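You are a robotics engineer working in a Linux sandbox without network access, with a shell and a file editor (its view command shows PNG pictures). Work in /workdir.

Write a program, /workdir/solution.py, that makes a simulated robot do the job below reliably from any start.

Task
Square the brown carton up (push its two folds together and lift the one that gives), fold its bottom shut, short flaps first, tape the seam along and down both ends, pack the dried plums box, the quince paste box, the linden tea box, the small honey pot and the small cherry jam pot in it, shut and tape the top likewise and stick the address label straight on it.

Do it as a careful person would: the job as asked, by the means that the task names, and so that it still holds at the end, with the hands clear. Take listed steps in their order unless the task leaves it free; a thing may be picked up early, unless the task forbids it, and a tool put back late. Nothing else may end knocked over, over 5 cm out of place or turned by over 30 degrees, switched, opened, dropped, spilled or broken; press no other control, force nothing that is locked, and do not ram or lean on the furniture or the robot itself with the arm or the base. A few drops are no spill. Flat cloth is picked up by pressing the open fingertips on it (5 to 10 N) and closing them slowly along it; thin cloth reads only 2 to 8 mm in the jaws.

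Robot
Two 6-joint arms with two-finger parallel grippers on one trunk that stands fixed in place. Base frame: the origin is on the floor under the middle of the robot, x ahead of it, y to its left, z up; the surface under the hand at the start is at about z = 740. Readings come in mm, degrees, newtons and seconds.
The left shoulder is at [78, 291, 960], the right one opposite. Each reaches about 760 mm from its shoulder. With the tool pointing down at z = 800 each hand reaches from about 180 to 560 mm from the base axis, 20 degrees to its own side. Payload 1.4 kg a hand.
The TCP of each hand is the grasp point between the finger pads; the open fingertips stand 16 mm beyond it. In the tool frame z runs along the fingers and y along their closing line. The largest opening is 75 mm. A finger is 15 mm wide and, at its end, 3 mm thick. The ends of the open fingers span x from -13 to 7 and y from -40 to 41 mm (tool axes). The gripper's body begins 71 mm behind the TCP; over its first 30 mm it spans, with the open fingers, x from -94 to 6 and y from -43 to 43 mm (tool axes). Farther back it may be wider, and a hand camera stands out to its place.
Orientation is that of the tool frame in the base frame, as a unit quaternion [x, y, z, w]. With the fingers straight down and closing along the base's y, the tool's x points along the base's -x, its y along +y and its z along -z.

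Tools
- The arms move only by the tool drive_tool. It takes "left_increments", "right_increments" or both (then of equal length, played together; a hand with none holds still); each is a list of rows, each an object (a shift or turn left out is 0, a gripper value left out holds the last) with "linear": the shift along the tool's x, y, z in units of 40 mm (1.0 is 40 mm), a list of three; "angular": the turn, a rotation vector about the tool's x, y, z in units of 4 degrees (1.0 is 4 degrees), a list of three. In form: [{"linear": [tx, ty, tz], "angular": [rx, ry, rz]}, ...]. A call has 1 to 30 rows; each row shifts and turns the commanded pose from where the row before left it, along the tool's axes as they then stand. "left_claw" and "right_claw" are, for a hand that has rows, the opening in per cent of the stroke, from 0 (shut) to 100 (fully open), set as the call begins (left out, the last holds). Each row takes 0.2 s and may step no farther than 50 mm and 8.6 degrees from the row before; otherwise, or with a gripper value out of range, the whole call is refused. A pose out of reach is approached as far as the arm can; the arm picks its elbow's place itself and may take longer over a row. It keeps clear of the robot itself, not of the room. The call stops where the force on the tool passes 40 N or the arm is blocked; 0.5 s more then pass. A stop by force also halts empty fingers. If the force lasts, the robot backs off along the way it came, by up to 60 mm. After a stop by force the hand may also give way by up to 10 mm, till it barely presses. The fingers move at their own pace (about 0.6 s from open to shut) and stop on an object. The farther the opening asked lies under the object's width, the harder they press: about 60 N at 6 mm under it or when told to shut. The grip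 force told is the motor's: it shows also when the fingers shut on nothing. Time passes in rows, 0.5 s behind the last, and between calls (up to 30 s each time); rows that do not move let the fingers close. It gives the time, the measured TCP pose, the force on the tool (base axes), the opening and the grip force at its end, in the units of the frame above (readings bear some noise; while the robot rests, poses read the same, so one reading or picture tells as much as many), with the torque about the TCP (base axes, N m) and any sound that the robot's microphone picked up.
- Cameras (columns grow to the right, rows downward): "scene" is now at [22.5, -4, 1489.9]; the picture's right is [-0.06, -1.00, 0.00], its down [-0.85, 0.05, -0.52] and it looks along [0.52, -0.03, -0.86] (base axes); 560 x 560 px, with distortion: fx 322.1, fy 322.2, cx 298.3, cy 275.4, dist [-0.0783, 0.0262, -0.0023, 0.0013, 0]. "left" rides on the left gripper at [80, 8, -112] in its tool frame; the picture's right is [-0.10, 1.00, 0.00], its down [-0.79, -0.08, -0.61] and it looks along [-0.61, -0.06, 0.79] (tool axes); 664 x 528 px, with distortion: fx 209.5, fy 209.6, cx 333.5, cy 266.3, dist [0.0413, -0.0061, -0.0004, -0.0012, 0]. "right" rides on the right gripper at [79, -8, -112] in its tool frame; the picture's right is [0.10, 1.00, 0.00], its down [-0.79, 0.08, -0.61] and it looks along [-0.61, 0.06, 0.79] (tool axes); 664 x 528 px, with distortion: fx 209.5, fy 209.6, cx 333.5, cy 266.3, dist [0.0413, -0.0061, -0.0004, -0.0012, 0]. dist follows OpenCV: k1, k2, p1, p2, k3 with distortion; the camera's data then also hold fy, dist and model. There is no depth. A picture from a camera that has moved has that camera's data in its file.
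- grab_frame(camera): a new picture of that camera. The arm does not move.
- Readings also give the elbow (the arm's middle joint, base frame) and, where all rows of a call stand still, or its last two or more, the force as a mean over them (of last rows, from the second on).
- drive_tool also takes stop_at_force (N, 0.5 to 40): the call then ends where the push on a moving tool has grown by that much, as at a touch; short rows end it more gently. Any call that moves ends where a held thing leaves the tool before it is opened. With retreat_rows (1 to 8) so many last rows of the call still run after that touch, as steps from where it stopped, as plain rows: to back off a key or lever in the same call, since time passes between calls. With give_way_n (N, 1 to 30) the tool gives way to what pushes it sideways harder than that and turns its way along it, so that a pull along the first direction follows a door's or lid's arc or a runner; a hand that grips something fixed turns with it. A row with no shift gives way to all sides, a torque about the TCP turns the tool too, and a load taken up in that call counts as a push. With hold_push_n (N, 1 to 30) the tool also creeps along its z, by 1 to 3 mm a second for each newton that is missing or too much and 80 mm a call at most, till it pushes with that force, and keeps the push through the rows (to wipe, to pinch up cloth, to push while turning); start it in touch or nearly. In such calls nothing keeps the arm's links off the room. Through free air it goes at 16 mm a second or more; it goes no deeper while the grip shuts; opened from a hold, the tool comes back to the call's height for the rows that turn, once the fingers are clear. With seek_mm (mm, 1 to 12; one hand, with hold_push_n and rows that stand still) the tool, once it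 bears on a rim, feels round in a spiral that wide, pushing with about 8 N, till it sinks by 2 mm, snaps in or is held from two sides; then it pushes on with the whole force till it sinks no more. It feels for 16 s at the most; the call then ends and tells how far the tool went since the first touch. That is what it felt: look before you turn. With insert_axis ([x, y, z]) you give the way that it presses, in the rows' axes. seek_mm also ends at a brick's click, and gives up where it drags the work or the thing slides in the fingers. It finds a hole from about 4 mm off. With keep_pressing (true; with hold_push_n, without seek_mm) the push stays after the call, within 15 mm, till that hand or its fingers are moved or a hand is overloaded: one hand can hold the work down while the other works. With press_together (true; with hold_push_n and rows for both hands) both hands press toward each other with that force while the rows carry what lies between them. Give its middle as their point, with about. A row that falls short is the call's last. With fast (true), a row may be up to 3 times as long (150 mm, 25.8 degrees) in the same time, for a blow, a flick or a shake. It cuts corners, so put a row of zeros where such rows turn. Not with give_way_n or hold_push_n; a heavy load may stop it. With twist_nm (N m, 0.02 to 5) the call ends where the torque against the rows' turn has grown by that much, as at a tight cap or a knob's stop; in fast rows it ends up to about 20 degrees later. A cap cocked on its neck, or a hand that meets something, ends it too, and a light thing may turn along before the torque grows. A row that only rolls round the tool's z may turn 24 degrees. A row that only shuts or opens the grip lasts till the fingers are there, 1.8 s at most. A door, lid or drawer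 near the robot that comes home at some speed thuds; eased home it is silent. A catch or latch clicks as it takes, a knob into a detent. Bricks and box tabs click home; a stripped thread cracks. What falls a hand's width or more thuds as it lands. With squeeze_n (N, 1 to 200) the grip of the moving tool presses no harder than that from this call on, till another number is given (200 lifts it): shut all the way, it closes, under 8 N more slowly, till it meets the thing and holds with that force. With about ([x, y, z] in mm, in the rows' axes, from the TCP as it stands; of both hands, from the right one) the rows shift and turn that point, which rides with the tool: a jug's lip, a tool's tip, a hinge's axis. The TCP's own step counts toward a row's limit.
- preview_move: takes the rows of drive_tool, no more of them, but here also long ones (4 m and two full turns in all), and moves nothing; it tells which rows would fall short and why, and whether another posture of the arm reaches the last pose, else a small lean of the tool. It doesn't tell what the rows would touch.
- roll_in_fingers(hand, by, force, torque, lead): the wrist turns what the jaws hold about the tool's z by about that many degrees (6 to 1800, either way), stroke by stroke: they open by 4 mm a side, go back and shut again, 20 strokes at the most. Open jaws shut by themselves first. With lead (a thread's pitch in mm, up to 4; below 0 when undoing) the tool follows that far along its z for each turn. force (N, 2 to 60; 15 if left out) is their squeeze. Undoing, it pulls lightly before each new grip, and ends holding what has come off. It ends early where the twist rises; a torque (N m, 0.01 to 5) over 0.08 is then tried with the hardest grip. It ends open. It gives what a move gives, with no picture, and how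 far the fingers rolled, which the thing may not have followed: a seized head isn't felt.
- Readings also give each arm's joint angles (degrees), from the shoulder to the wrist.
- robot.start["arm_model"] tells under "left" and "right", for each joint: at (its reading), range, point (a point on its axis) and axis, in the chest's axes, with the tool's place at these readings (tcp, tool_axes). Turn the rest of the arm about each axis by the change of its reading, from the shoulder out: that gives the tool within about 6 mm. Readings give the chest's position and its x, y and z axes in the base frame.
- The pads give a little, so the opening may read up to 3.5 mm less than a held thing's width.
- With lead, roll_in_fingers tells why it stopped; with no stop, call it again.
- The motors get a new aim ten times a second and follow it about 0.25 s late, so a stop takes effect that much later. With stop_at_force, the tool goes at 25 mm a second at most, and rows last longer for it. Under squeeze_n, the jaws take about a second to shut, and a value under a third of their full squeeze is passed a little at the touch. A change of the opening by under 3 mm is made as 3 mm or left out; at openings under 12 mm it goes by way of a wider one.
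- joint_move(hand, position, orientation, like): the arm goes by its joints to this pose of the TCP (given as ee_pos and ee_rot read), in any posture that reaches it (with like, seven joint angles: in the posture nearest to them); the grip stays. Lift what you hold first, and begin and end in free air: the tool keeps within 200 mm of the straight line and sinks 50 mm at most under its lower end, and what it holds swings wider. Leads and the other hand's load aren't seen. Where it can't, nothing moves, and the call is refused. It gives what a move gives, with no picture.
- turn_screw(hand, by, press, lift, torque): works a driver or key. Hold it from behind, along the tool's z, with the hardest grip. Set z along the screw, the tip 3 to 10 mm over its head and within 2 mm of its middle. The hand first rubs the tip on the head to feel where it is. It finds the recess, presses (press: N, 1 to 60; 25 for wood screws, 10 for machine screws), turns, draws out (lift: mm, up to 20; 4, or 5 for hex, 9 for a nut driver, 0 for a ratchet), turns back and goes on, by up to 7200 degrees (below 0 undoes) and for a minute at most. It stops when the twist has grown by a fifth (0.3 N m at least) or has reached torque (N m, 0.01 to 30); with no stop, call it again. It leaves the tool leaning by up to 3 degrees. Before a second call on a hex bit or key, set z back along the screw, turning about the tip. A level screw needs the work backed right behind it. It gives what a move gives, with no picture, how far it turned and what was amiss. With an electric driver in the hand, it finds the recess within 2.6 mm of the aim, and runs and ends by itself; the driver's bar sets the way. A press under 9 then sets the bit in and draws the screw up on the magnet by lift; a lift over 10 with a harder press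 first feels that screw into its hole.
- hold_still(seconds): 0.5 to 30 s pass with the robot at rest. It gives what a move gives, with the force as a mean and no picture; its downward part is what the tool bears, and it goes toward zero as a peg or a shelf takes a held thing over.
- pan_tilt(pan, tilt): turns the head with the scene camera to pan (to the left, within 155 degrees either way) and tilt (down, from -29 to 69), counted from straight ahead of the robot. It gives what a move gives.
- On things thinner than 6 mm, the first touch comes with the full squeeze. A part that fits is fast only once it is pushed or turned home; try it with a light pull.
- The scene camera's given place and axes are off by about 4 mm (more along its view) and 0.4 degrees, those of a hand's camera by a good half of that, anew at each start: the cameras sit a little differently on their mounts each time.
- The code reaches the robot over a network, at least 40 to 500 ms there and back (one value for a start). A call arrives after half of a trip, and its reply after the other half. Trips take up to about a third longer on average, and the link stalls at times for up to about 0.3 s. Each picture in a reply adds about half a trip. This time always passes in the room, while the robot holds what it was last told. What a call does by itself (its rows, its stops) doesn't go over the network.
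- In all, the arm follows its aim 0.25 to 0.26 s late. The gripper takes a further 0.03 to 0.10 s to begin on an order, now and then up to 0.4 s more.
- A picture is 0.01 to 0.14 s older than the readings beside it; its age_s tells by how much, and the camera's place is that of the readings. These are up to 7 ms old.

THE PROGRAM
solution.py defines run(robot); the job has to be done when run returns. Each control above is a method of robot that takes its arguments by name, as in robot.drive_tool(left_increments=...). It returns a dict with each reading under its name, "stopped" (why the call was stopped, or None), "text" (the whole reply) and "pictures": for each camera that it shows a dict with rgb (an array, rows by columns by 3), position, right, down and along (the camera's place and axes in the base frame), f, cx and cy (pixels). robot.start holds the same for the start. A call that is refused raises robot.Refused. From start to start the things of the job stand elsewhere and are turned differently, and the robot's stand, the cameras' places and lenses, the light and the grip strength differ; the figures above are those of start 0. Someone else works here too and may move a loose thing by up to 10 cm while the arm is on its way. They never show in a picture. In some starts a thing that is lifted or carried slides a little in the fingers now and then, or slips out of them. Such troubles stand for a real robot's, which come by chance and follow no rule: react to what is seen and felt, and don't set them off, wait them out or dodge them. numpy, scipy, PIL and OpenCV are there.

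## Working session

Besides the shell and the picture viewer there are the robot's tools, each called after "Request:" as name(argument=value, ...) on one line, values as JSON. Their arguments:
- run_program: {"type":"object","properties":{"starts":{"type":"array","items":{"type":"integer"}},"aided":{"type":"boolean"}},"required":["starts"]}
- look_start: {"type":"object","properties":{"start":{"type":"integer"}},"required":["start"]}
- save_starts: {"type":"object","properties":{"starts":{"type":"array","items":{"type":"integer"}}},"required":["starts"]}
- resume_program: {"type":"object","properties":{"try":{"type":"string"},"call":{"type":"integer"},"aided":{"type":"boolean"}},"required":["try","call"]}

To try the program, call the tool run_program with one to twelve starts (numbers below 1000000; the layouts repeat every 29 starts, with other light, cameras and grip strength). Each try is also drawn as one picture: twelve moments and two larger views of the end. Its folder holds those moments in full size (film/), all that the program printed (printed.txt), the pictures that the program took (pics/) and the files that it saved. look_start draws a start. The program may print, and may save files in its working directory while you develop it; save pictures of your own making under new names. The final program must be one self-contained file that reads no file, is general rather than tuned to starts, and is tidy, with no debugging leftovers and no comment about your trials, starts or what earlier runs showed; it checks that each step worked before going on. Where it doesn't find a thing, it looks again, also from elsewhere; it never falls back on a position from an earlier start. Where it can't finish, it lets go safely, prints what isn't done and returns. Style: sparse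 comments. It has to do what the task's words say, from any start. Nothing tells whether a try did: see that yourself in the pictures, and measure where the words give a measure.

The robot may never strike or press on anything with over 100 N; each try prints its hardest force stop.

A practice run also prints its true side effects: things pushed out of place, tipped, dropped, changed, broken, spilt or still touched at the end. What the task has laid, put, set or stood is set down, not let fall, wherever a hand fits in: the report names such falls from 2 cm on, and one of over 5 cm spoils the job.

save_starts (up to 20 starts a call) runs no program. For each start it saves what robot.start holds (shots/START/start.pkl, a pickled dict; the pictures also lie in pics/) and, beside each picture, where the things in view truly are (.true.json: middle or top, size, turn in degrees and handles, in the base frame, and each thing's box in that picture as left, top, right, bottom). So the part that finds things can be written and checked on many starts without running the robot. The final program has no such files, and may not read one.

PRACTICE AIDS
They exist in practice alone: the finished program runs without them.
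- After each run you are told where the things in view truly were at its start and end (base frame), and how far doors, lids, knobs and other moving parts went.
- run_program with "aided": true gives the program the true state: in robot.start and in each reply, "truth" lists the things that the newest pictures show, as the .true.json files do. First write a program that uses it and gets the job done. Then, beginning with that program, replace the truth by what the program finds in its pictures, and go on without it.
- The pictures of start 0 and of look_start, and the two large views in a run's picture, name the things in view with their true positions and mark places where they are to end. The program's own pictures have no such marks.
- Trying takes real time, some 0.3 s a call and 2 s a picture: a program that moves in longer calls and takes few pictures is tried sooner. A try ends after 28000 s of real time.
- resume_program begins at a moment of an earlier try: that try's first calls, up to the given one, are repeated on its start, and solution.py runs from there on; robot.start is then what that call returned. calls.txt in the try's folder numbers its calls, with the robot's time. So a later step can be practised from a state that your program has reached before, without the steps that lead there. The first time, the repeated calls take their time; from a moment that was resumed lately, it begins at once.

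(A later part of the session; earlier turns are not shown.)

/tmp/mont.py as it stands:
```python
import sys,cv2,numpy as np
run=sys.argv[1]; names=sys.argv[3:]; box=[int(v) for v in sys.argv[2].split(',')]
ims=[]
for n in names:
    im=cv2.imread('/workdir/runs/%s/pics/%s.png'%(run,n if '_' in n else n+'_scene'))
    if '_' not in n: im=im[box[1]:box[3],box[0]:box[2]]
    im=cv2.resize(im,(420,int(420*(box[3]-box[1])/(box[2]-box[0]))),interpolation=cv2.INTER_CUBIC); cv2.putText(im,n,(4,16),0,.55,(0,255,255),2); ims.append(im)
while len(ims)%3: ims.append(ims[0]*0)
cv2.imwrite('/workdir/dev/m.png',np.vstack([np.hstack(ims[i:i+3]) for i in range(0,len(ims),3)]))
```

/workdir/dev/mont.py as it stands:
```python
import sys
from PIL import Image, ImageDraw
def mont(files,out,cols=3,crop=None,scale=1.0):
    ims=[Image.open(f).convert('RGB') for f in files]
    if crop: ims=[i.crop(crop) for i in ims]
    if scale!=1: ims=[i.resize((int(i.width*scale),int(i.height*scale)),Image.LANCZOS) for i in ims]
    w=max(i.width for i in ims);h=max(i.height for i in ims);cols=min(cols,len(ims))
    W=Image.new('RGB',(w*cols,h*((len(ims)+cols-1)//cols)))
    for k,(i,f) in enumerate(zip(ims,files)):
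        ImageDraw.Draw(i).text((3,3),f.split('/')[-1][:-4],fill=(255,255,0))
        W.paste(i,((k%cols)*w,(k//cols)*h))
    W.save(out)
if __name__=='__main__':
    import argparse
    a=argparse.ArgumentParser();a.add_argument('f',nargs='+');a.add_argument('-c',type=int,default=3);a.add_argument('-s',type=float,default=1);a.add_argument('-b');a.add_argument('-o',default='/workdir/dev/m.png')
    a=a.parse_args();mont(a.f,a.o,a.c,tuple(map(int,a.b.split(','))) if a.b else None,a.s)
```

View /workdir/dev/m.png

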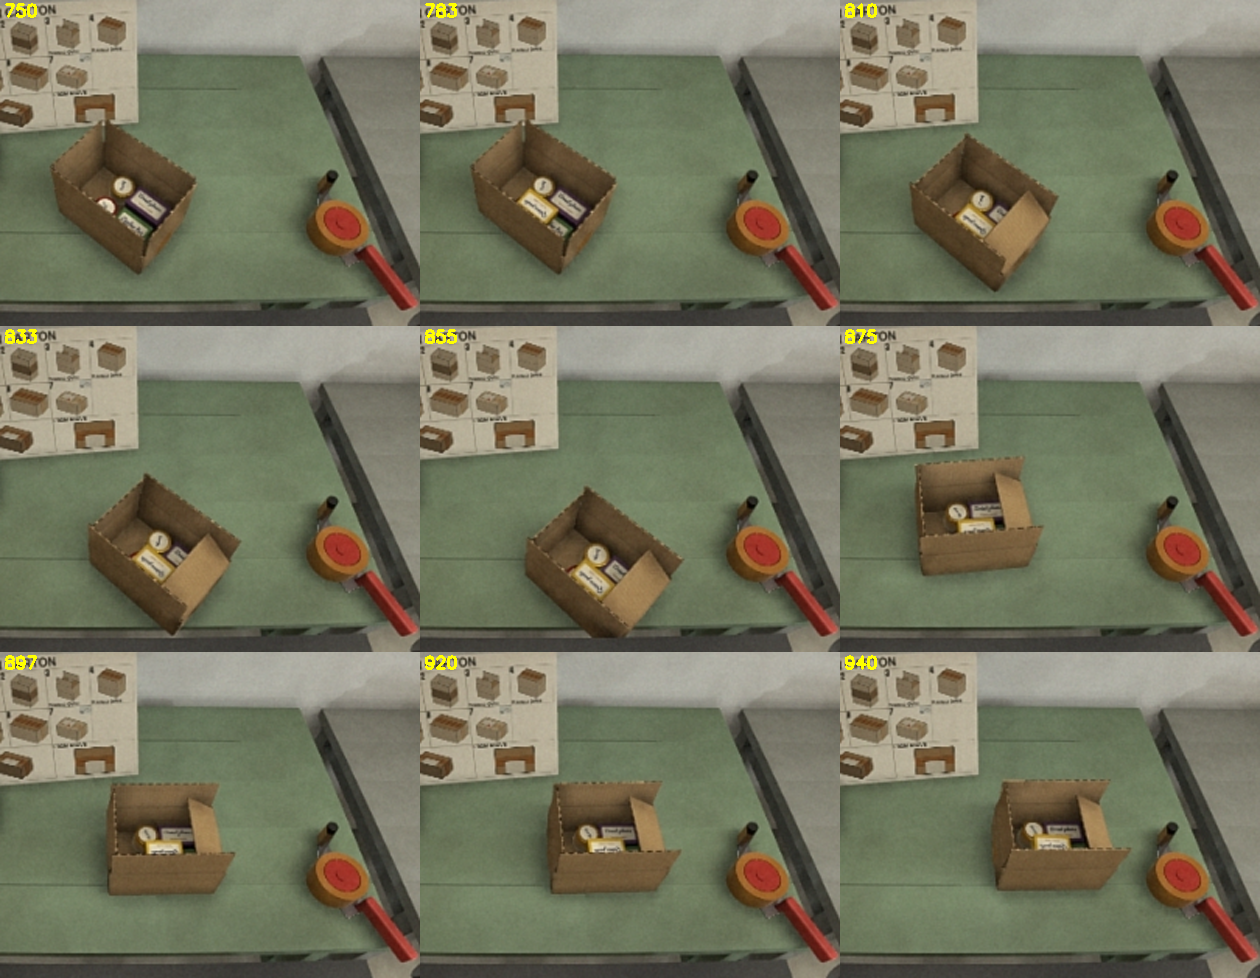

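```bash
cd /workdir; sed -n 102,136p runs/109_start312/log.txt | cut -c1-200; python3 /tmp/mont.py 109_start312 230,170,500,380 1000_left 1125_left 1154_left 1201_left 1240_left 1281_left
```

```text
  427   758 MARK 18 tape the bottom
  431   768   box [ 491.3 -140.   133.6] [86, 86, 48, 48] expected [ 491.  -140.   133.4] [86, 86, 48, 48]
  431   768    truth  
  431   768   ready room 13
  431   768   see tape gun [ 267.3 -542.8   20.9] err [ 1.5  0.6 -0.1]
  437   779   confirm tape gun moved [-0.3 -3.7 -0.8] err [ 1.2 -3.1 -0.8]
  442   787   grip right 21.8
  446   792   gun in hand [ 0.8 -0.1  0.5 -0.5 -0.3  0.4] roller [0.9 1.7 1.8]
  457   811       l lay_tape:149<tape_up:202<attempt:255 [431. -80. 924.] err [-12.  10.  -6.   3.   3.  -0.] lag 129
  464   822   gun in hand [ 0.7  0.2  0.7 -0.5 -0.1  0.3] roller [0.8 1.5 1.5]
  470   830      (-129,-0,5) (-126,0,5) (-123,-0,5)R (-123,-0,5)
  470   830   felt [-0.6  0.   0. ]
  474   835      (-123,-0,13) (-123,0,22)R (-123,1,32) (-123,1,41)R
  475   836      (-128,1,46)
  478   840      (-130,-2,65) (-122,-0,67) (-103,0,67)
  483   845      (-104,0,66) (-103,-1,65) (-102,-1,65) (-103,-1,65) (-103,-0,64)
  488   852      (-92,-0,64)R (-65,4,64)R (-42,1,64)R (-23,1,64)R (-8,1,64)R
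  498   872      (17,2,63)R (33,2,64) (47,0,64)R (65,2,64)R (80,2,64)R (102,3,65)R
  499   873      (102,2,66)
  499   873   felt [ 0.  -0.   2.3]
  507   888      (103,1,71)
  510   892      (125,-5,70) (132,-1,53) (129,0,37)
  515   896      (131,-2,37) (126,-1,39) (122,-1,41) (122,-0,42) (121,-0,42)
  520   902      (121,0,42)R (120,3,29)R (120,3,22) (120,3,15) (120,3,8)R
  522   904      (121,3,8) (123,4,6)
  524   906      (137,6,5) (153,3,6)
  529   918   tape (np.float64(5.0), np.float64(-62.0)) True 15 False
  529   918   put tape gun [ 260. -550.   20.]
   TEXT 531 heard: snap
  535   940   grip right 22.1
  539   947 MARK 18 tape the bottom
  542   951   box [ 491.2 -142.7  134. ] [90, 90, 90, 90] expected [ 491.3 -140.   133.6] [90, 90, 90, 90]
  542   951    truth  [490.0, -142.0] 133 
  542   951   cover 1.00 offset [ 1.5  0.1 -1.9]
  543   954 MARK 19 turn the carton over
```

View /workdir/runs/109_start312/film.png

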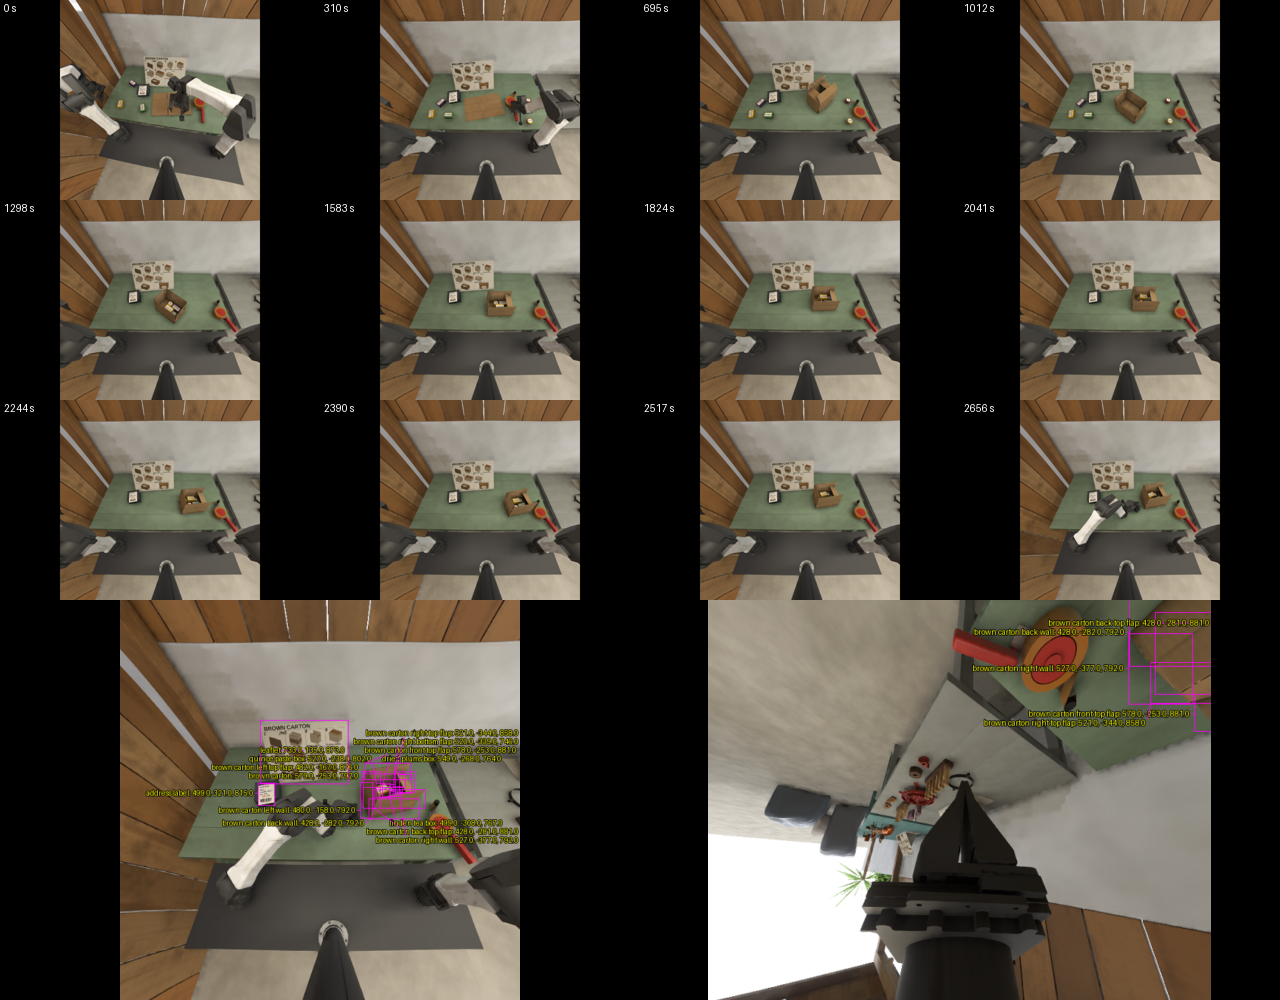

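View /workdir/dev/m.png

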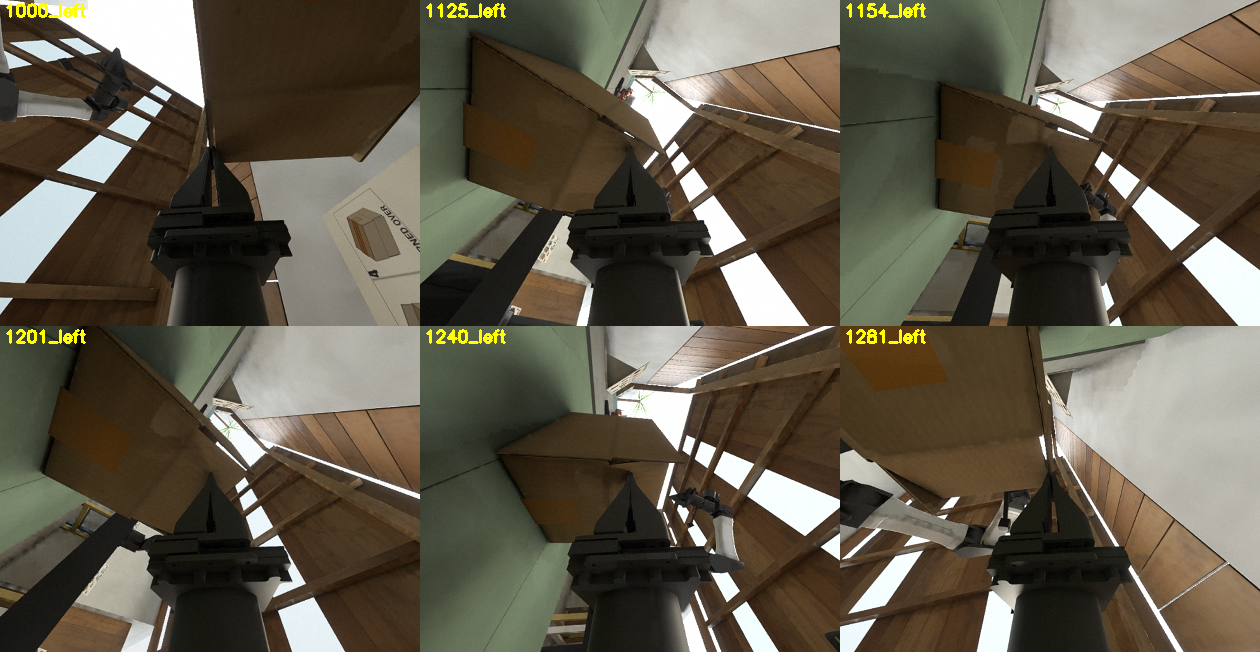

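```bash
cd /workdir; grep -h -B3 -A3 "heard: snap" runs/109_*/log.txt | grep -E "snap|tape \(" | head -70
```

```text
  584  1082   tape (np.float64(5.0), np.float64(-62.0)) True 16 False
   TEXT 586 heard: snap
   TEXT 1013 heard: snap, rip
   TEXT 1028 heard: snap
  529   918   tape (np.float64(5.0), np.float64(-62.0)) True 15 False
   TEXT 531 heard: snap
  545   888   tape (np.float64(5.0), np.float64(-62.0)) True 15 False
   TEXT 547 heard: snap
 1021  1733   tape (np.float64(5.0), np.float64(-56.0)) True 16 False
   TEXT 1024 heard: snap
  561   902   tape (np.float64(5.0), np.float64(-62.0)) True 16 False
   TEXT 563 heard: snap
 1066  1779   tape (np.float64(5.0), np.float64(-56.0)) True 15 False
   TEXT 1069 heard: snap
  536   924   tape (np.float64(5.0), np.float64(-62.0)) True 15 False
   TEXT 539 heard: snap
 1097  1948   tape (np.float64(5.0), np.float64(-56.0)) True 16 False
   TEXT 1100 heard: snap
  569   900   tape (np.float64(5.0), np.float64(-62.0)) True 16 False
   TEXT 571 heard: snap
 1099  1786   tape (np.float64(15.0), np.float64(-56.0)) True 14 False
   TEXT 1102 heard: snap
  512   844   tape (np.float64(5.0), np.float64(-62.0)) True 15 False
   TEXT 515 heard: snap
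 1007  1702   tape (np.float64(5.0), np.float64(-56.0)) True 15 False
   TEXT 1010 heard: snap
   TEXT 500 heard: snap, rip
  540   890    truth snap [498.0, -151.0] 140 bb=90 bt=1 bw=90 fb=90 lb=90 lt=0 lw=90
   TEXT 549 heard: snap
   TEXT 645 heard: snap, rip
  697  1143   tape (np.float64(5.0), np.float64(-62.0)) False 13 True
   TEXT 700 heard: snap
  790  1284    truth snap [506.0, -156.0] 135 bb=90 fb=90 ft=-0 lb=90 lt=0 lw=90
   TEXT 794 heard: snap
  878  1421    truth snap [527.0, -177.0] 135 bb=90 fb=90 ft=0 lb=90 lt=0 lw=90
   TEXT 882 heard: snap
 1028  1662   tape (np.float64(5.0), np.float64(-68.0)) True 12 False
   TEXT 1031 heard: snap
 1523  2551   tape (np.float64(5.0), np.float64(-56.0)) True 15 False
   TEXT 1526 heard: snap
  618  1054   tape (np.float64(5.0), np.float64(-62.0)) True 16 False
   TEXT 621 heard: snap
 1105  1911   tape (np.float64(5.0), np.float64(-56.0)) True 15 False
   TEXT 1108 heard: snap
  614  1073   tape (np.float64(5.0), np.float64(-56.0)) False 12 False
   TEXT 617 heard: snap
  738  1274   tape (np.float64(5.0), np.float64(-56.0)) False 12 False
   TEXT 741 heard: snap
  858  1473   tape (np.float64(5.0), np.float64(-56.0)) False 13 False
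   TEXT 861 heard: snap
  974  1667   tape (np.float64(5.0), np.float64(-56.0)) False 12 False
   TEXT 977 heard: snap
 1080  1837    truth snap [429.0, -235.0] 122 bb=90 bt=1 bw=90 fb=90 lb=90 lt=0 lw=90
   TEXT 1089 heard: snap
 1187  2013    truth snap [439.0, -249.0] 122 bb=90 bt=1 bw=90 fb=90 lb=90 lt=0 lw=90
   TEXT 1196 heard: snap
 1329  2256    truth snap [414.0, -209.0] 121 bb=90 bt=0 bw=90 fb=90 lb=90 lt=0 lw=90
   TEXT 1338 heard: snap
 1454  2464   tape (np.float64(5.0), np.float64(-56.0)) False 13 False
   TEXT 1457 heard: snap
 1670  2853   tape (np.float64(15.0), np.float64(-56.0)) False 13 False
   TEXT 1672 heard: snap
   TEXT 1804 heard: snap
 1810  3090   tape (np.float64(15.0), np.float64(-56.0)) False 8 True
```

```bash
cd /workdir; cat /tmp/p9.py; export OMP_NUM_THREADS=1; python3 /tmp/p9.py 109_start312 left 740 752 | cut -c1-200; python3 /tmp/p9.py 109_start312 right 744 752| cut -c1-200; echo; python3 /tmp/p9.py 109_start312 left 320 329 | cut -c1-200;  python3 /tmp/p9.py 109_start312 right 323 329 | cut -c1-200; grep -c "bend out" runs/109_*/log.txt runs/105_*/log.txt; grep -h "bend out" runs/10[4-9]_*/log.txt | head -30
```

```text
import pickle,numpy as np,sys
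np.set_printoptions(precision=1,suppress=True,linewidth=200)
T=pickle.load(open('/workdir/runs/%s/trace.pkl'%sys.argv[1],'rb'))
for t in T:
    if int(sys.argv[3])<=t[0]<=int(sys.argv[4]): a=t[3][sys.argv[2]]; print(t[0],t[2][:28],'aim',a[0],'q-aim',a[2]-a[0],'lead',a[1],'w %.0f'%a[3],a[4],'err',a[4]-a[5],'F',np.array(a[6]))
740 fold_short:213<attempt:255 aim [ 14.5  41.9  73.4  49.9  43.6 -38.9] q-aim [-0.   0.  -0.1 -0.1 -0.1  0. ] lead [0. 0. 0. 0. 0. 0.] w 0 [487.7  90.6 904.6] err [ 0.3 -0.6  0.9] F [-8.5  1.4  0. ]
741 fold_short:212<attempt:255 aim [ 14.5  41.9  73.4  49.9  43.6 -38.9] q-aim [ 0.1  0.  -0.1  0.  -0.1  0. ] lead [0. 0. 0. 0. 0. 0.] w 0 [487.8  90.6 904.7] err [ 0.4 -0.6  0.9] F [-8.2  1.7 -1.6]
743 fold_short:213<attempt:255 aim [ 14.5  41.9  73.4  49.9  43.6 -38.9] q-aim [ 0.1  0.  -0.2  0.  -0.   0.1] lead [0. 0. 0. 0. 0. 0.] w 0 [488.   90.4 904.8] err [ 0.6 -0.7  1. ] F [-6.4  0.7 -1.8]
744 fold_short:213<attempt:255 aim [ 14.5  41.9  73.4  49.9  43.6 -38.9] q-aim [ 0.1  0.1 -0.3  0.  -0.   0.1] lead [0. 0. 0. 0. 0. 0.] w 0 [488.5  90.3 904.7] err [ 1.2 -0.9  0.9] F [-5.9  0.8 -1.1]
745 fold_short:213<attempt:255 aim [ 14.5  41.9  73.4  49.9  43.6 -38.9] q-aim [ 0.1  0.1 -0.3  0.  -0.   0.1] lead [0. 0. 0. 0. 0. 0.] w 0 [488.5  90.2 904.7] err [ 1.2 -1.   0.9] F [-6.6  0.7 -1.5]
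746 fold_short:213<attempt:255 aim [ 14.5  41.9  73.4  49.9  43.6 -38.9] q-aim [ 0.1  0.1 -0.4  0.  -0.   0.1] lead [0. 0. 0. 0. 0. 0.] w 0 [488.6  90.2 904.8] err [ 1.2 -1.   1. ] F [-6.7  1.  -1. ]
747 fold_short:214<attempt:255 aim [ 17.9  38.   80.2  43.6  44.6 -34.2] q-aim [-0.   0.9 -0.7  0.1 -0.2 -0.2] lead [0. 0. 0. 0. 0. 0.] w 0 [469.6  68.1 900.2] err [ 1.8 -0.3 -3.5] F [ 8.1 -0.9  0.7]
748 fold_short:217<attempt:255 aim [ 27.7  37.6  81.2  43.1  58.1 -27. ] q-aim [-2.1 -0.3 -1.1 -0.9  3.1 -1.1] lead [ 0.4  0.5  0.4  0.7 -0.3  0.1] w 0 [460.2  47.4 889.2] err [23.7 17.5  4.9] F [9.9 
749 fold_short:217<attempt:255 aim [ 29.   40.8  90.9  29.5  58.5 -40.5] q-aim [-1.7  0.7  0.2 -1.6  2.7 -0.4] lead [-1.   1.2  0.6  0.2  4.1 -0.8] w 0 [451.4  44.8 813.1] err [15.9 16.2 -7.1] F [0.9 
750 fold_short:220<attempt:255 aim [ 26.7  37.7  78.9  45.9  57.8 -28. ] q-aim [-0.1  0.5  0.3 -0.3 -0.3  0.1] lead [0. 0. 0. 0. 0. 0.] w 0 [440.8  36.4 888.5] err [-0.7  0.8 -4.7] F [-1.9  0.9 -2.3]
751 fold_short:222<attempt:255 aim [ 23.   39.2  64.9  60.7  56.8 -32.3] q-aim [-0.1 -0.9  0.7 -0.7 -0.   0.1] lead [0. 0. 0. 0. 0. 0.] w 0 [461.5  58.7 947. ] err [0.5 0.4 3.7] F [-7.9  2.2 -2.5]
752 attempt:255 aim [ 23.   39.2  64.9  60.7  56.8 -32.3] q-aim [-0.1 -0.9  0.7 -0.7 -0.   0.1] lead [0. 0. 0. 0. 0. 0.] w 0 [461.5  58.7 947. ] err [0.5 0.4 3.7] F [-7.8  2.4 -2.2]
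744 fold_short:213<attempt:255 aim [ 20.6  -3.4 128.6  41.2  56.3 -80. ] q-aim [-0.4  0.2 -0.4  0.7  0.  -0.2] lead [0. 0. 0. 0. 0. 0.] w 0 [ 298.7 -152.7  906.5] err [ 0.9 -1.9  0.7] F [ 0.8 -1.   2.
745 fold_short:213<attempt:255 aim [ 20.6  -3.4 128.6  41.2  56.3 -80. ] q-aim [ 0.3  0.1 -0.   0.1 -0.1 -0.2] lead [0. 0. 0. 0. 0. 0.] w 0 [ 297.2 -149.3  905.8] err [-0.6  1.5 -0. ] F [ 4.  -0.2  0.
746 fold_short:213<attempt:255 aim [ 20.6  -3.4 128.6  41.2  56.3 -80. ] q-aim [ 0.1 -0.  -0.   0.1 -0.1  0.3] lead [0. 0. 0. 0. 0. 0.] w 0 [ 297.4 -150.5  906.2] err [-0.4  0.3  0.4] F [3.7 0.6 0.7]
747 fold_short:214<attempt:255 aim [ 23.5   2.  123.5  39.1  57.  -76.6] q-aim [ 0.1 -0.   0.6  0.1  0.1  0.3] lead [0. 0. 0. 0. 0. 0.] w 0 [ 313.8 -129.2  903.1] err [-3.6 -1.1 -2.7] F [-4.8 -2.6 -1.
748 fold_short:217<attempt:255 aim [ 27.5  10.6 120.1  31.4  58.2 -87.1] q-aim [-0.2 -0.2  0.4  2.8  0.3  0.6] lead [ 0.1  0.4  0.1 -0.6  0.2 -0.1] w 0 [338.4 -99.4 880.2] err [-10.6  -7.7  -3.9] F [-
749 fold_short:217<attempt:255 aim [ 27.4  20.6 123.5  18.   58.2 -72.2] q-aim [ 0.3 -1.5 -0.8 -0.8  0.9 -0.7] lead [-0.2  1.3  1.5  5.2  1.9  0.8] w 0 [361.1 -84.9 832.8] err [11.2  5.5 12.7] F [ 0.7
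750 fold_short:220<attempt:255 aim [ 26.9   8.3 120.5  33.6  58.  -87.7] q-aim [ 0.4  0.1 -0.2 -0.1 -0.1  0.4] lead [0. 0. 0. 0. 0. 0.] w 0 [343.2 -95.3 892.7] err [-0.8  2.2 -0.4] F [ 4.7  2.9 -0.4]
751 fold_short:222<attempt:255 aim [ 24.6  -0.8 118.   46.6  57.3 -90.4] q-aim [ 0.2  0.4 -0.3 -0.   0.1  0.1] lead [0. 0. 0. 0. 0. 0.] w 0 [ 324.8 -118.7  942.3] err [ 0.4  1.5 -0.8] F [ 1.7  1.9 -1.
752 attempt:255 aim [ 24.6  -0.8 118.   46.6  57.3 -90.4] q-aim [ 0.2  0.3 -0.3 -0.   0.   0.1] lead [0. 0. 0. 0. 0. 0.] w 0 [ 324.8 -118.5  942.9] err [ 0.3  1.7 -0.2] F [ 0.6  0.7 -3.2]

320 fold_short:212<attempt:255 aim [ 28.5   4.1 106.5  39.4  69.4   4.2] q-aim [-0.1  0.2  0.2 -0.4 -0.2  0. ] lead [0. 0. 0. 0. 0. 0.] w 0 [355.4  76.2 978.4] err [ 0.8 -0.2 -1.3] F [ 0.7 -0.3 -2.1]
322 fold_short:213<attempt:255 aim [ 28.5   4.1 106.5  39.4  69.4   4.2] q-aim [-0.1  0.1  0.1 -0.4 -0.2  0. ] lead [0. 0. 0. 0. 0. 0.] w 0 [355.7  76.3 979. ] err [ 1.1 -0.1 -0.7] F [ 1.1 -0.6 -3.1]
323 fold_short:213<attempt:255 aim [ 28.5   4.1 106.5  39.4  69.4   4.2] q-aim [-0.1  0.1  0.1 -0.4 -0.2  0. ] lead [0. 0. 0. 0. 0. 0.] w 0 [355.8  76.3 979.1] err [ 1.2 -0.1 -0.6] F [ 0.2 -0.7 -1.4]
324 fold_short:214<attempt:255 aim [ 32.4   7.9 102.5  38.4  71.4   7.8] q-aim [-0.1 -0.2  0.9 -0.8  0.4 -0.2] lead [0. 0. 0. 0. 0. 0.] w 0 [359.3  49.1 976.2] err [ 0.3  2.3 -3.6] F [-4.   3.9 -2. ]
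325 fold_short:217<attempt:255 aim [39.5 15.  98.4 33.6 75.1  0.5] q-aim [-0.8 -0.7  0.1  2.3  2.4 -0. ] lead [ 0.2  0.5  0.3 -0.1 -0.2  0.1] w 0 [367.9  14.9 957.9] err [ 1.8 15.3 -0.1] F [-3.   7.5 
326 fold_short:217<attempt:255 aim [ 42.7  17.3 111.8  17.2  76.9 -28.1] q-aim [ 0.1  0.2  0.6 -1.5  1.  -0. ] lead [-0.6  1.2  1.5  5.6  2.2 -0. ] w 0 [369.1   1.9 885.8] err [ 2.8 -0.2 -2.8] F [ 3.9
327 fold_short:220<attempt:255 aim [38.3 13.7 98.2 35.4 74.5  3. ] q-aim [ 0.   0.4  0.6 -0.5 -0.2  0. ] lead [0. 0. 0. 0. 0. 0.] w 0 [364.1   7.7 961.5] err [-1.   0.6 -5.5] F [ 0.   0.1 -3.1]
328 fold_short:222<attempt:255 aim [34.8  8.8 92.5 46.8 72.6 -0. ] q-aim [ 0.1  0.3  0.5 -0.6  0.  -0.2] lead [0. 0. 0. 0. 0. 0.] w 0 [ 361.1   35.4 1012.9] err [ 0.6 -1.2 -4.1] F [-1.6 -1.4 -2.9]
329 attempt:255 aim [34.8  8.8 92.5 46.8 72.6 -0. ] q-aim [ 0.1  0.3  0.5 -0.6  0.  -0.2] lead [0. 0. 0. 0. 0. 0.] w 0 [ 361.1   35.4 1013.1] err [ 0.6 -1.2 -3.9] F [-0.7 -0.7 -3.6]
323 fold_short:213<attempt:255 aim [  0.6  11.3  96.9  54.7  58.2 -24.2] q-aim [ 0.2  0.1 -0.1  0.1  0.  -0.1] lead [0. 0. 0. 0. 0. 0.] w 0 [ 397.5 -226.9  979.4] err [-0.   1.4 -0.2] F [-0.3  0.4  0.
324 fold_short:214<attempt:255 aim [  5.6  10.   98.8  51.3  59.8 -18.7] q-aim [-0.1  0.6 -0.6  0.7  0.1 -0.3] lead [0. 0. 0. 0. 0. 0.] w 0 [ 393.5 -199.7  977.9] err [ 0.3 -1.1 -1.7] F [ 5.4 -0.3  1.
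325 fold_short:217<attempt:255 aim [ 15.1   8.6 105.3  41.5  63.4 -22.2] q-aim [-0.9 -0.9 -0.6  0.   2.7 -0.4] lead [ 0.3  0.4  0.3  0.4 -0.4  0.1] w 0 [ 394.3 -163.5  963.7] err [  8.1 -12.1   5.8] F
326 fold_short:217<attempt:255 aim [ 16.4  11.2 118.5  25.1  63.9 -37.4] q-aim [-0.4  0.2  0.6  0.  -0.2 -0.7] lead [-0.9  0.9  0.9  2.1  4.1 -0.6] w 0 [ 384.7 -156.9  884.6] err [-2.1 -3.2 -3.9] F [4
327 fold_short:220<attempt:255 aim [ 13.4   8.6 103.2  44.3  62.7 -20.4] q-aim [ 0.   0.3 -0.   0.3 -0.  -0.2] lead [0. 0. 0. 0. 0. 0.] w 0 [ 386.7 -159.   965.3] err [-0.6 -0.2 -1.5] F [-4.4  0.4 -1.
328 fold_short:222<attempt:255 aim [  8.3   8.7  91.5  58.5  60.7 -25.8] q-aim [ 0.3  0.6 -0.5  0.6  0.1 -0.2] lead [0. 0. 0. 0. 0. 0.] w 0 [ 391.3 -187.1 1016. ] err [-0.4  1.4 -0.9] F [-5.2  1.7 -2.
329 attempt:255 aim [  8.3   8.7  91.5  58.5  60.7 -25.8] q-aim [ 0.3  0.6 -0.6  0.7  0.  -0.3] lead [0. 0. 0. 0. 0. 0.] w 0 [ 391.3 -187.2 1016. ] err [-0.5  1.3 -0.9] F [-3.8  0.  -2.6]
runs/109_start290/log.txt:0
runs/109_start312/log.txt:0
runs/109_start318/log.txt:0
runs/109_start320/log.txt:0
runs/109_start329/log.txt:0
runs/109_start330/log.txt:0
runs/109_start331/log.txt:0
runs/109_start339/log.txt:0
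runs/109_start343/log.txt:0
runs/109_start345/log.txt:0
runs/109_start350/log.txt:0
runs/109_start361/log.txt:0
runs/105_start31/log.txt:0
runs/105_start38/log.txt:0
runs/105_start45/log.txt:1
runs/105_start48/log.txt:0
runs/105_start50/log.txt:0
runs/105_start52/log.txt:0
runs/105_start61/log.txt:0
runs/105_start62/log.txt:0
runs/105_start64/log.txt:0
runs/105_start66/log.txt:0
runs/105_start71/log.txt:1
runs/105_start72/log.txt:0
  393   560   bend out (0, -1) 4.8
  363   642   bend out (0, -1) 4.3
```

```bash
cd /workdir; for r in runs/109_* runs/105_* runs/104_* runs/103_*; do echo $r $(grep -c "MARK 15 " $r/log.txt) $(grep -c "MARK 25 " $r/log.txt) $(grep -c "fold the short flaps of the top" $r/log.txt); done
```

```text
runs/109_start290 2 2 2
runs/109_start312 2 7 7
runs/109_start318 2 2 2
runs/109_start320 2 0 0
runs/109_start329 2 2 2
runs/109_start330 2 2 2
runs/109_start331 2 2 2
runs/109_start339 2 2 2
runs/109_start343 2 2 2
runs/109_start345 0 0 0
runs/109_start350 2 2 2
runs/109_start361 2 0 0
runs/105_start31 2 2 2
runs/105_start38 2 2 2
runs/105_start45 2 0 0
runs/105_start48 2 2 2
runs/105_start50 2 2 2
runs/105_start52 2 2 2
runs/105_start61 2 2 2
runs/105_start62 2 2 2
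runs/105_start64 2 2 2
runs/105_start66 2 0 0
runs/105_start71 2 2 2
runs/105_start72 2 2 2
runs/104_start35 0 0 0
runs/103_start21 0 0 0
```

```bash
cd /workdir; cat src/d_view.py
```

```text
from c_carton import *


# ---------------------------------------------------------------- pictures

# hue, its spread, weakest and strongest colouring, darkest and lightest
TINTS = {'card': (-24, 24, .24, 1, -2.2, 1), 'red': (3, 16, .65, 9, -2.5, 1), 'orange': (-38, 14, .55, 9, -2, 1),
         'yellow': (-62, 20, .48, 9, -2, 1), 'purple': (50, 22, .42, 9, -2.2, .1), 'green': (-122, 32, .17, 9, -2, .1),
         'white': (30, 55, .09, .3, .12, 9), 'paper': (38, 35, .11, .3, -.7, 9), 'slate': (78, 30, .17, .7, -2.6, -.45),
         'table': (0, 999, -1, .1, -1.15, .5)}


class View:
    """A picture with its camera's true pose. Colours are log ratios to the table's green: red/green, blue/green, green."""

    def __init__(self, picture, pose, balls=(), green=None):
        self.pose, self.tints = pose, {}
        self.focal, self.middle = np.array([picture['f'], picture['fy']]), np.array([picture['cx'], picture['cy']])
        self.dist = np.array(picture['dist'], float)
        self.rgb = cv2.GaussianBlur(np.asarray(picture['rgb'], np.float32), (0, 0), .6) + 6
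        self.clear = np.ones(self.rgb.shape[:2], np.float32)
        self.hide(balls)
        red, mid, blue = np.log(self.rgb).transpose(2, 0, 1)
        colour = np.dstack([red - mid, blue - mid, mid])
        spots = grid(np.arange(380, 700, 8), np.arange(-500, 500, 8), TABLE)
        seen = self.at(colour, spots)[self.at(self.clear, spots, 0) > .9]
        seen = seen[(seen[:, 0] < 0) & (seen[:, 1] < 0) & (seen[:, :2].sum(1) < -.16) & (seen[:, 2] > 3.9)]
        self.green = np.median(seen, 0) if green is None or len(seen) > 600 else green
        self.colour = (colour - self.green).astype(np.float32)

    def hide(self, balls):
        ring = np.radians(np.arange(0, 360, 30))
        for *centre, radius in balls:
            ray = centre - self.pose[:3, 3]
            if ray @ self.pose[:3, 2] > radius + np.linalg.norm(ray) * .35:
                across = pointing(ray, self.pose[:3, 1] + .1)[:, :2] * (radius + 3 + np.linalg.norm(ray) / 60)
                self.fill(self.clear, centre + np.c_[np.cos(ring), np.sin(ring)] @ across.T, 0)

    def fill(self, layer, points, value=1):
        corners = np.clip(self.project(points), -3000, 3000) * 16
        cv2.fillConvexPoly(layer, cv2.convexHull(corners.astype(np.int32)), value, shift=4)

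    def project(self, points, pose=None):
        pose = self.pose if pose is None else pose
        v = (np.asarray(points, float) - pose[:3, 3]) @ pose[:3, :3]
        x, y = np.moveaxis(v[..., :2] / np.maximum(v[..., 2:], 1e-3), -1, 0)
        k1, k2, p1, p2, k3 = self.dist
        r = np.minimum(x * x + y * y, 5)
        bent = np.stack([x * k + 2 * p1 * x * y + p2 * (r + 2 * x * x), y * k + 2 * p2 * x * y + p1 * (r + 2 * y * y)], -1)
        return bent * self.focal + self.middle

    def read(self, layer, pixels, outside=np.nan):
        flat = np.clip(pixels, -9, 9999).astype(np.float32).reshape(-1, 2)
        rows = np.pad(flat, ((0, 1024 - len(flat) % 1024), (0, 0))).reshape(-1, 1024, 2)
        values = cv2.remap(layer, rows, None, cv2.INTER_LINEAR, borderValue=(outside,) * 4)
        return values.reshape(-1, *layer.shape[2:])[:len(flat)].reshape(*pixels.shape[:-1], *layer.shape[2:])

    def at(self, layer, points, outside=np.nan):
        return self.read(layer, self.project(points), outside)

    def ground(self, pixels, height=TABLE):
        lens = np.array([[self.focal[0], 0, self.middle[0]], [0, self.focal[1], self.middle[1]], [0, 0, 1]])
        flat = cv2.undistortPoints(np.reshape(pixels, (-1, 1, 2)).astype(float), lens, self.dist)[:, 0]
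        rays = np.c_[flat, np.ones(len(flat))] @ self.pose[:3, :3].T
        return self.pose[:3, 3] + rays * ((height - self.pose[2, 3]) / np.minimum(rays[:, 2], -1e-3))[:, None]

    def tint(self, name):
        """For each pixel, from 0 to 1, whether it has this colour."""
        if name == 'any':
            return 1 - self.tint('table')
        if name not in self.tints:
            hue, spread, weakest, strongest, darkest, lightest = TINTS[name]
            red, blue, light = self.colour.transpose(2, 0, 1)
            strength, off = np.hypot(red, blue), np.abs(wrap(np.degrees(np.arctan2(blue, red)) - hue))
            tests = (spread - off) / 8, (strength - weakest) / .06, (strongest - strength) / .06, (light - darkest) / .2, (lightest - light) / .2
            self.tints[name] = np.clip(np.min(tests, 0) + .5, 0, 1).astype(np.float32)
        return self.tints[name]

    def cover(self, blocks):
        layer = np.zeros_like(self.clear)
        for pose, half in blocks:
            self.fill(layer, apply(pose, HULL * half))
        return layer


HULL = grid(*[[-1, 0, 1]] * 3).reshape(-1, 3)


# ---------------------------------------------------------------- fitting blocks to pictures

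def struck(blocks, eye, targets, depth):
    """Whether the rays from the eye toward the targets meet a block within so many times their length."""
    hit = np.zeros(len(targets), bool)
    for pose, half in blocks:
        axes = np.linalg.inv(pose[:3, :3]).T
        start, rays = (eye - pose[:3, 3]) @ axes, (targets - eye) @ axes + 1e-9
        ends = np.array([-half - start, half - start])[:, None] / rays
        enter, leave = ends.min(0).max(1), ends.max(0).min(1)
        hit |= (enter < leave) & (enter < depth) & (leave > 0)
    return hit


def outline(blocks, eye, step):
    """Points on the blocks' visible contours: place, direction, outward normal, block, and whether only background lies beyond."""
    rows = []
    for index, (pose, half) in enumerate(blocks):
        seen = np.linalg.solve(pose[:3, :3], eye - pose[:3, 3])
        for k, a, b in itertools.product(np.flatnonzero(half > 4), (-1, 1), (-1, 1)):
            i, j = (k + 1) % 3, (k + 2) % 3
            if (a * seen[i] > half[i]) != (b * seen[j] > half[j]):
                count = max(1, int(2 * half[k] / step))
                corner = a * half[i] * pose[:3, i] + b * half[j] * pose[:3, j]
                normal = unit(np.cross(pose[:3, k], pose[:3, 3] + corner - eye))
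                normal *= np.sign(normal @ (a * pose[:3, i] + b * pose[:3, j]))
                places = pose[:3, 3] + corner + np.outer((np.arange(count) + .5) / count * 2 - 1, half[k] * pose[:3, k])
                rows.append(np.c_[places, np.tile([*pose[:3, k], *normal, index], (count, 1))])
    rows = np.vstack(rows)
    rows = rows[~struck(blocks, eye, rows[:, :3] + rows[:, 6:9] * .4, 1.008)]
    places, normals = rows[:, :3], rows[:, 6:9]
    free = ~np.any([struck(blocks, eye, places + normals * out, np.inf) for out in (.4, 4, 8)], 0)
    return places, rows[:, 3:6], normals, rows[:, 9].astype(int), free


def stretched(blocks):
    return np.array([pose * np.r_[half, 1] for pose, half in blocks])


def find_edges(view, blocks, tint, reach, step=8, inner=False):
    """Looks across the contours for the picture's edges. Returns block, place in it, pixel and normal of each, and the share found."""
    places, along, out, owner, free = outline(blocks, view.pose[:3, 3], step)
    pixels = view.project(places)
    normals = (view.project(places + along) - pixels) @ [[0, 1], [-1, 0]]
    normals /= np.linalg.norm(normals, axis=1, keepdims=True) + 1e-9
    normals *= np.sign(((view.project(places + out) - pixels) * normals).sum(1, keepdims=True))
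    shifts = np.arange(-reach - 2.5, reach + 2.6, .5)
    spots = pixels[:, None] + shifts[:, None] * normals[:, None]
    member, rgb = view.read(view.tint(tint), spots, 0), view.read(view.rgb, spots, 0)
    clear = ndimage.minimum_filter1d(view.read(view.clear, spots, 0), 11)[:, 5:-5] > .9
    change = rgb[:, 6:-4] - rgb[:, 4:-6]
    inside, beyond = np.maximum(member[:, :-10], member[:, 2:-8]), member[:, 10:]
    contrast = np.linalg.norm(change, axis=-1)
    rim = (inside > .5) & (beyond < .5)
    hue = np.linalg.norm(change - change.mean(-1, keepdims=True), axis=-1)
    facing = np.array([abs(pose[:3, half.argmin()] @ unit(pose[:3, 3] - view.pose[:3, 3])) > .3 for pose, half in blocks])
    strength = np.where(free[:, None], rim * (hue + contrast * .1) * 4, inner * facing[owner, None] * (inside > .5) * contrast) * clear
    best = (strength * (1 - .3 * (shifts[5:-5] / reach) ** 2)).argmax(1)
    top = strength[np.arange(len(best)), best]
    weights = np.clip(strength - top[:, None] * .6, 0, None) * (np.abs(np.arange(strength.shape[1]) - best[:, None]) <= 3)
    pixels = pixels + normals * (weights @ shifts[5:-5] / (weights.sum(1) + 1e-9))[:, None]
    visible = clear[:, int(2 * reach)] & ((places - view.pose[:3, 3]) @ view.pose[:3, 2] > 20)
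    found = (top > 8) & visible
    local = np.einsum('nij,nj->ni', np.linalg.inv(stretched(blocks))[owner, :3], np.c_[places, np.ones(len(places))])
    return owner[found], local[found], pixels[found], normals[found], (found & free).sum() / ((visible & free).sum() + 3)


def fit(views, model, guess, spread, tint, reaches=(10, 6, 4, 3, 2), cameras=None, worth=40, near=1.5, **options):
    """Adjusts the values from which model makes blocks (and cameras the views' poses). Also gives the share of the outline that matches."""
    guess = np.array(guess, float)
    values, spread = guess.copy(), np.broadcast_to(spread, guess.shape)

    def errors(values):
        poses = stretched(model(values))
        parts = []
        for view, camera, (owner, local, pixels, normals, _) in zip(views, cameras(values) if cameras else [None] * len(views), edges):
            places = np.einsum('nij,nj->ni', poses[owner, :3, :3], local) + poses[owner, :3, 3]
            parts.append(((view.project(places, camera) - pixels) * normals).sum(1))
        return np.concatenate(parts)

    for reach in reaches:
        edges = [find_edges(view, model(values), tint, reach, **options) for view in views]
        counts = [len(found[0]) for found in edges]
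        trust = np.repeat(np.minimum(1, worth / (np.array(counts) + 1)), counts) / max(.7, reach / 4) ** 2
        error = errors(values)
        slopes = np.transpose([errors(values + step) - error for step in np.diag(spread / 100)]) * 100
        change, pull = np.zeros(len(values)), (values - guess) / spread
        for scale in (.6, .35, .25):
            weighted = slopes.T * trust / (1 + ((error + slopes @ change) / max(.7, reach * scale)) ** 2) ** 2
            change = -np.linalg.solve(weighted @ slopes + np.eye(len(values)), weighted @ error + pull)
        values = values + change * spread
        for view, camera in zip(views, cameras(values) if cameras else ()):
            view.pose = camera
    close = np.mean(np.abs(errors(values)) < near) if sum(counts) else 0
    return values, close * np.mean([found[-1] for found in edges])


def misses(view, blocks, tint):
    """How many points of the contours have no edge in the picture, and how much of the colour near by is unexplained."""
    places, _, out, _, free = outline(blocks, view.pose[:3, 3], 6)
    pixels = view.project(places)
    normals = view.project(places + out) - pixels
    spots = pixels[:, None] + np.arange(-3, 4)[:, None] * (normals / (np.linalg.norm(normals, axis=1, keepdims=True) + 1e-9))[:, None]
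    member, light = view.read(view.tint(tint), spots, 0), view.read(view.colour, spots, 0)[..., 2]
    step = np.abs(light[:, 3:-1] - light[:, 1:-3]).max(1)
    edge = member[:, :2].max(1) * np.where(free, 1 - member[:, -1], np.minimum(step / .25, 1))
    cover = view.cover(blocks)
    strays = view.tint(tint) * (cv2.dilate(cover, np.ones((61, 61))) - cover) + view.tint('table') * cover
    return (1 - edge) @ (view.read(view.clear, spots, 0).min(1) > .9) + (strays * view.clear).sum() / 30


def search(view, blocks, tint, middle, spread, step, yaws, beyond=None):
    """The best (match, x, y, yaw) on a grid for blocks on the table: the colour just inside their outline and not just outside."""
    offsets = np.arange(-spread, spread + 1, step)
    shifts, best = grid(offsets, offsets, 0).reshape(-1, 1, 3), (-1, 0, 0, 0)
    member, other = view.tint(tint), view.tint(beyond) if beyond else 1 - view.tint(tint)
    for yaw in yaws:
        places, _, out, _, free = outline(moved(stand(*middle, yaw), blocks), view.pose[:3, 3], max(6, step))
        inner, outer = (view.project(places[free] + out[free] * side * max(4, step * .8) + shifts) for side in (-1, 1))
        clear = view.read(view.clear, inner, 0) * view.read(view.clear, outer, 0)
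        match = (view.read(member, inner, 0) * view.read(other, outer, 0) * clear).sum(1) / (.8 * clear.sum(1) + .2 * free.sum() + 1)
        best = max(best, (match.max(), *(middle + shifts[match.argmax(), 0, :2]), yaw))
    return best


def patches(view, tint, least, height, region=None):
    """Middles of the colour's patches of at least so many square mm, on the plane at that height; the largest first."""
    mask = ((view.tint(tint) * view.clear > .5) * (1 if region is None else region)).astype(np.uint8)
    found = []
    for contour in cv2.findContours(cv2.morphologyEx(mask, cv2.MORPH_CLOSE, np.ones((3, 3))), cv2.RETR_EXTERNAL, cv2.CHAIN_APPROX_NONE)[0]:
        hull = cv2.convexHull(view.ground(contour, height)[:, :2].astype(np.float32))
        moments = cv2.moments(hull)
        if moments['m00'] > least:
            found.append((moments['m00'], np.array([moments['m10'], moments['m01']]) / moments['m00'], hull[:, 0]))
    return sorted(found, key=lambda patch: -patch[0])
```

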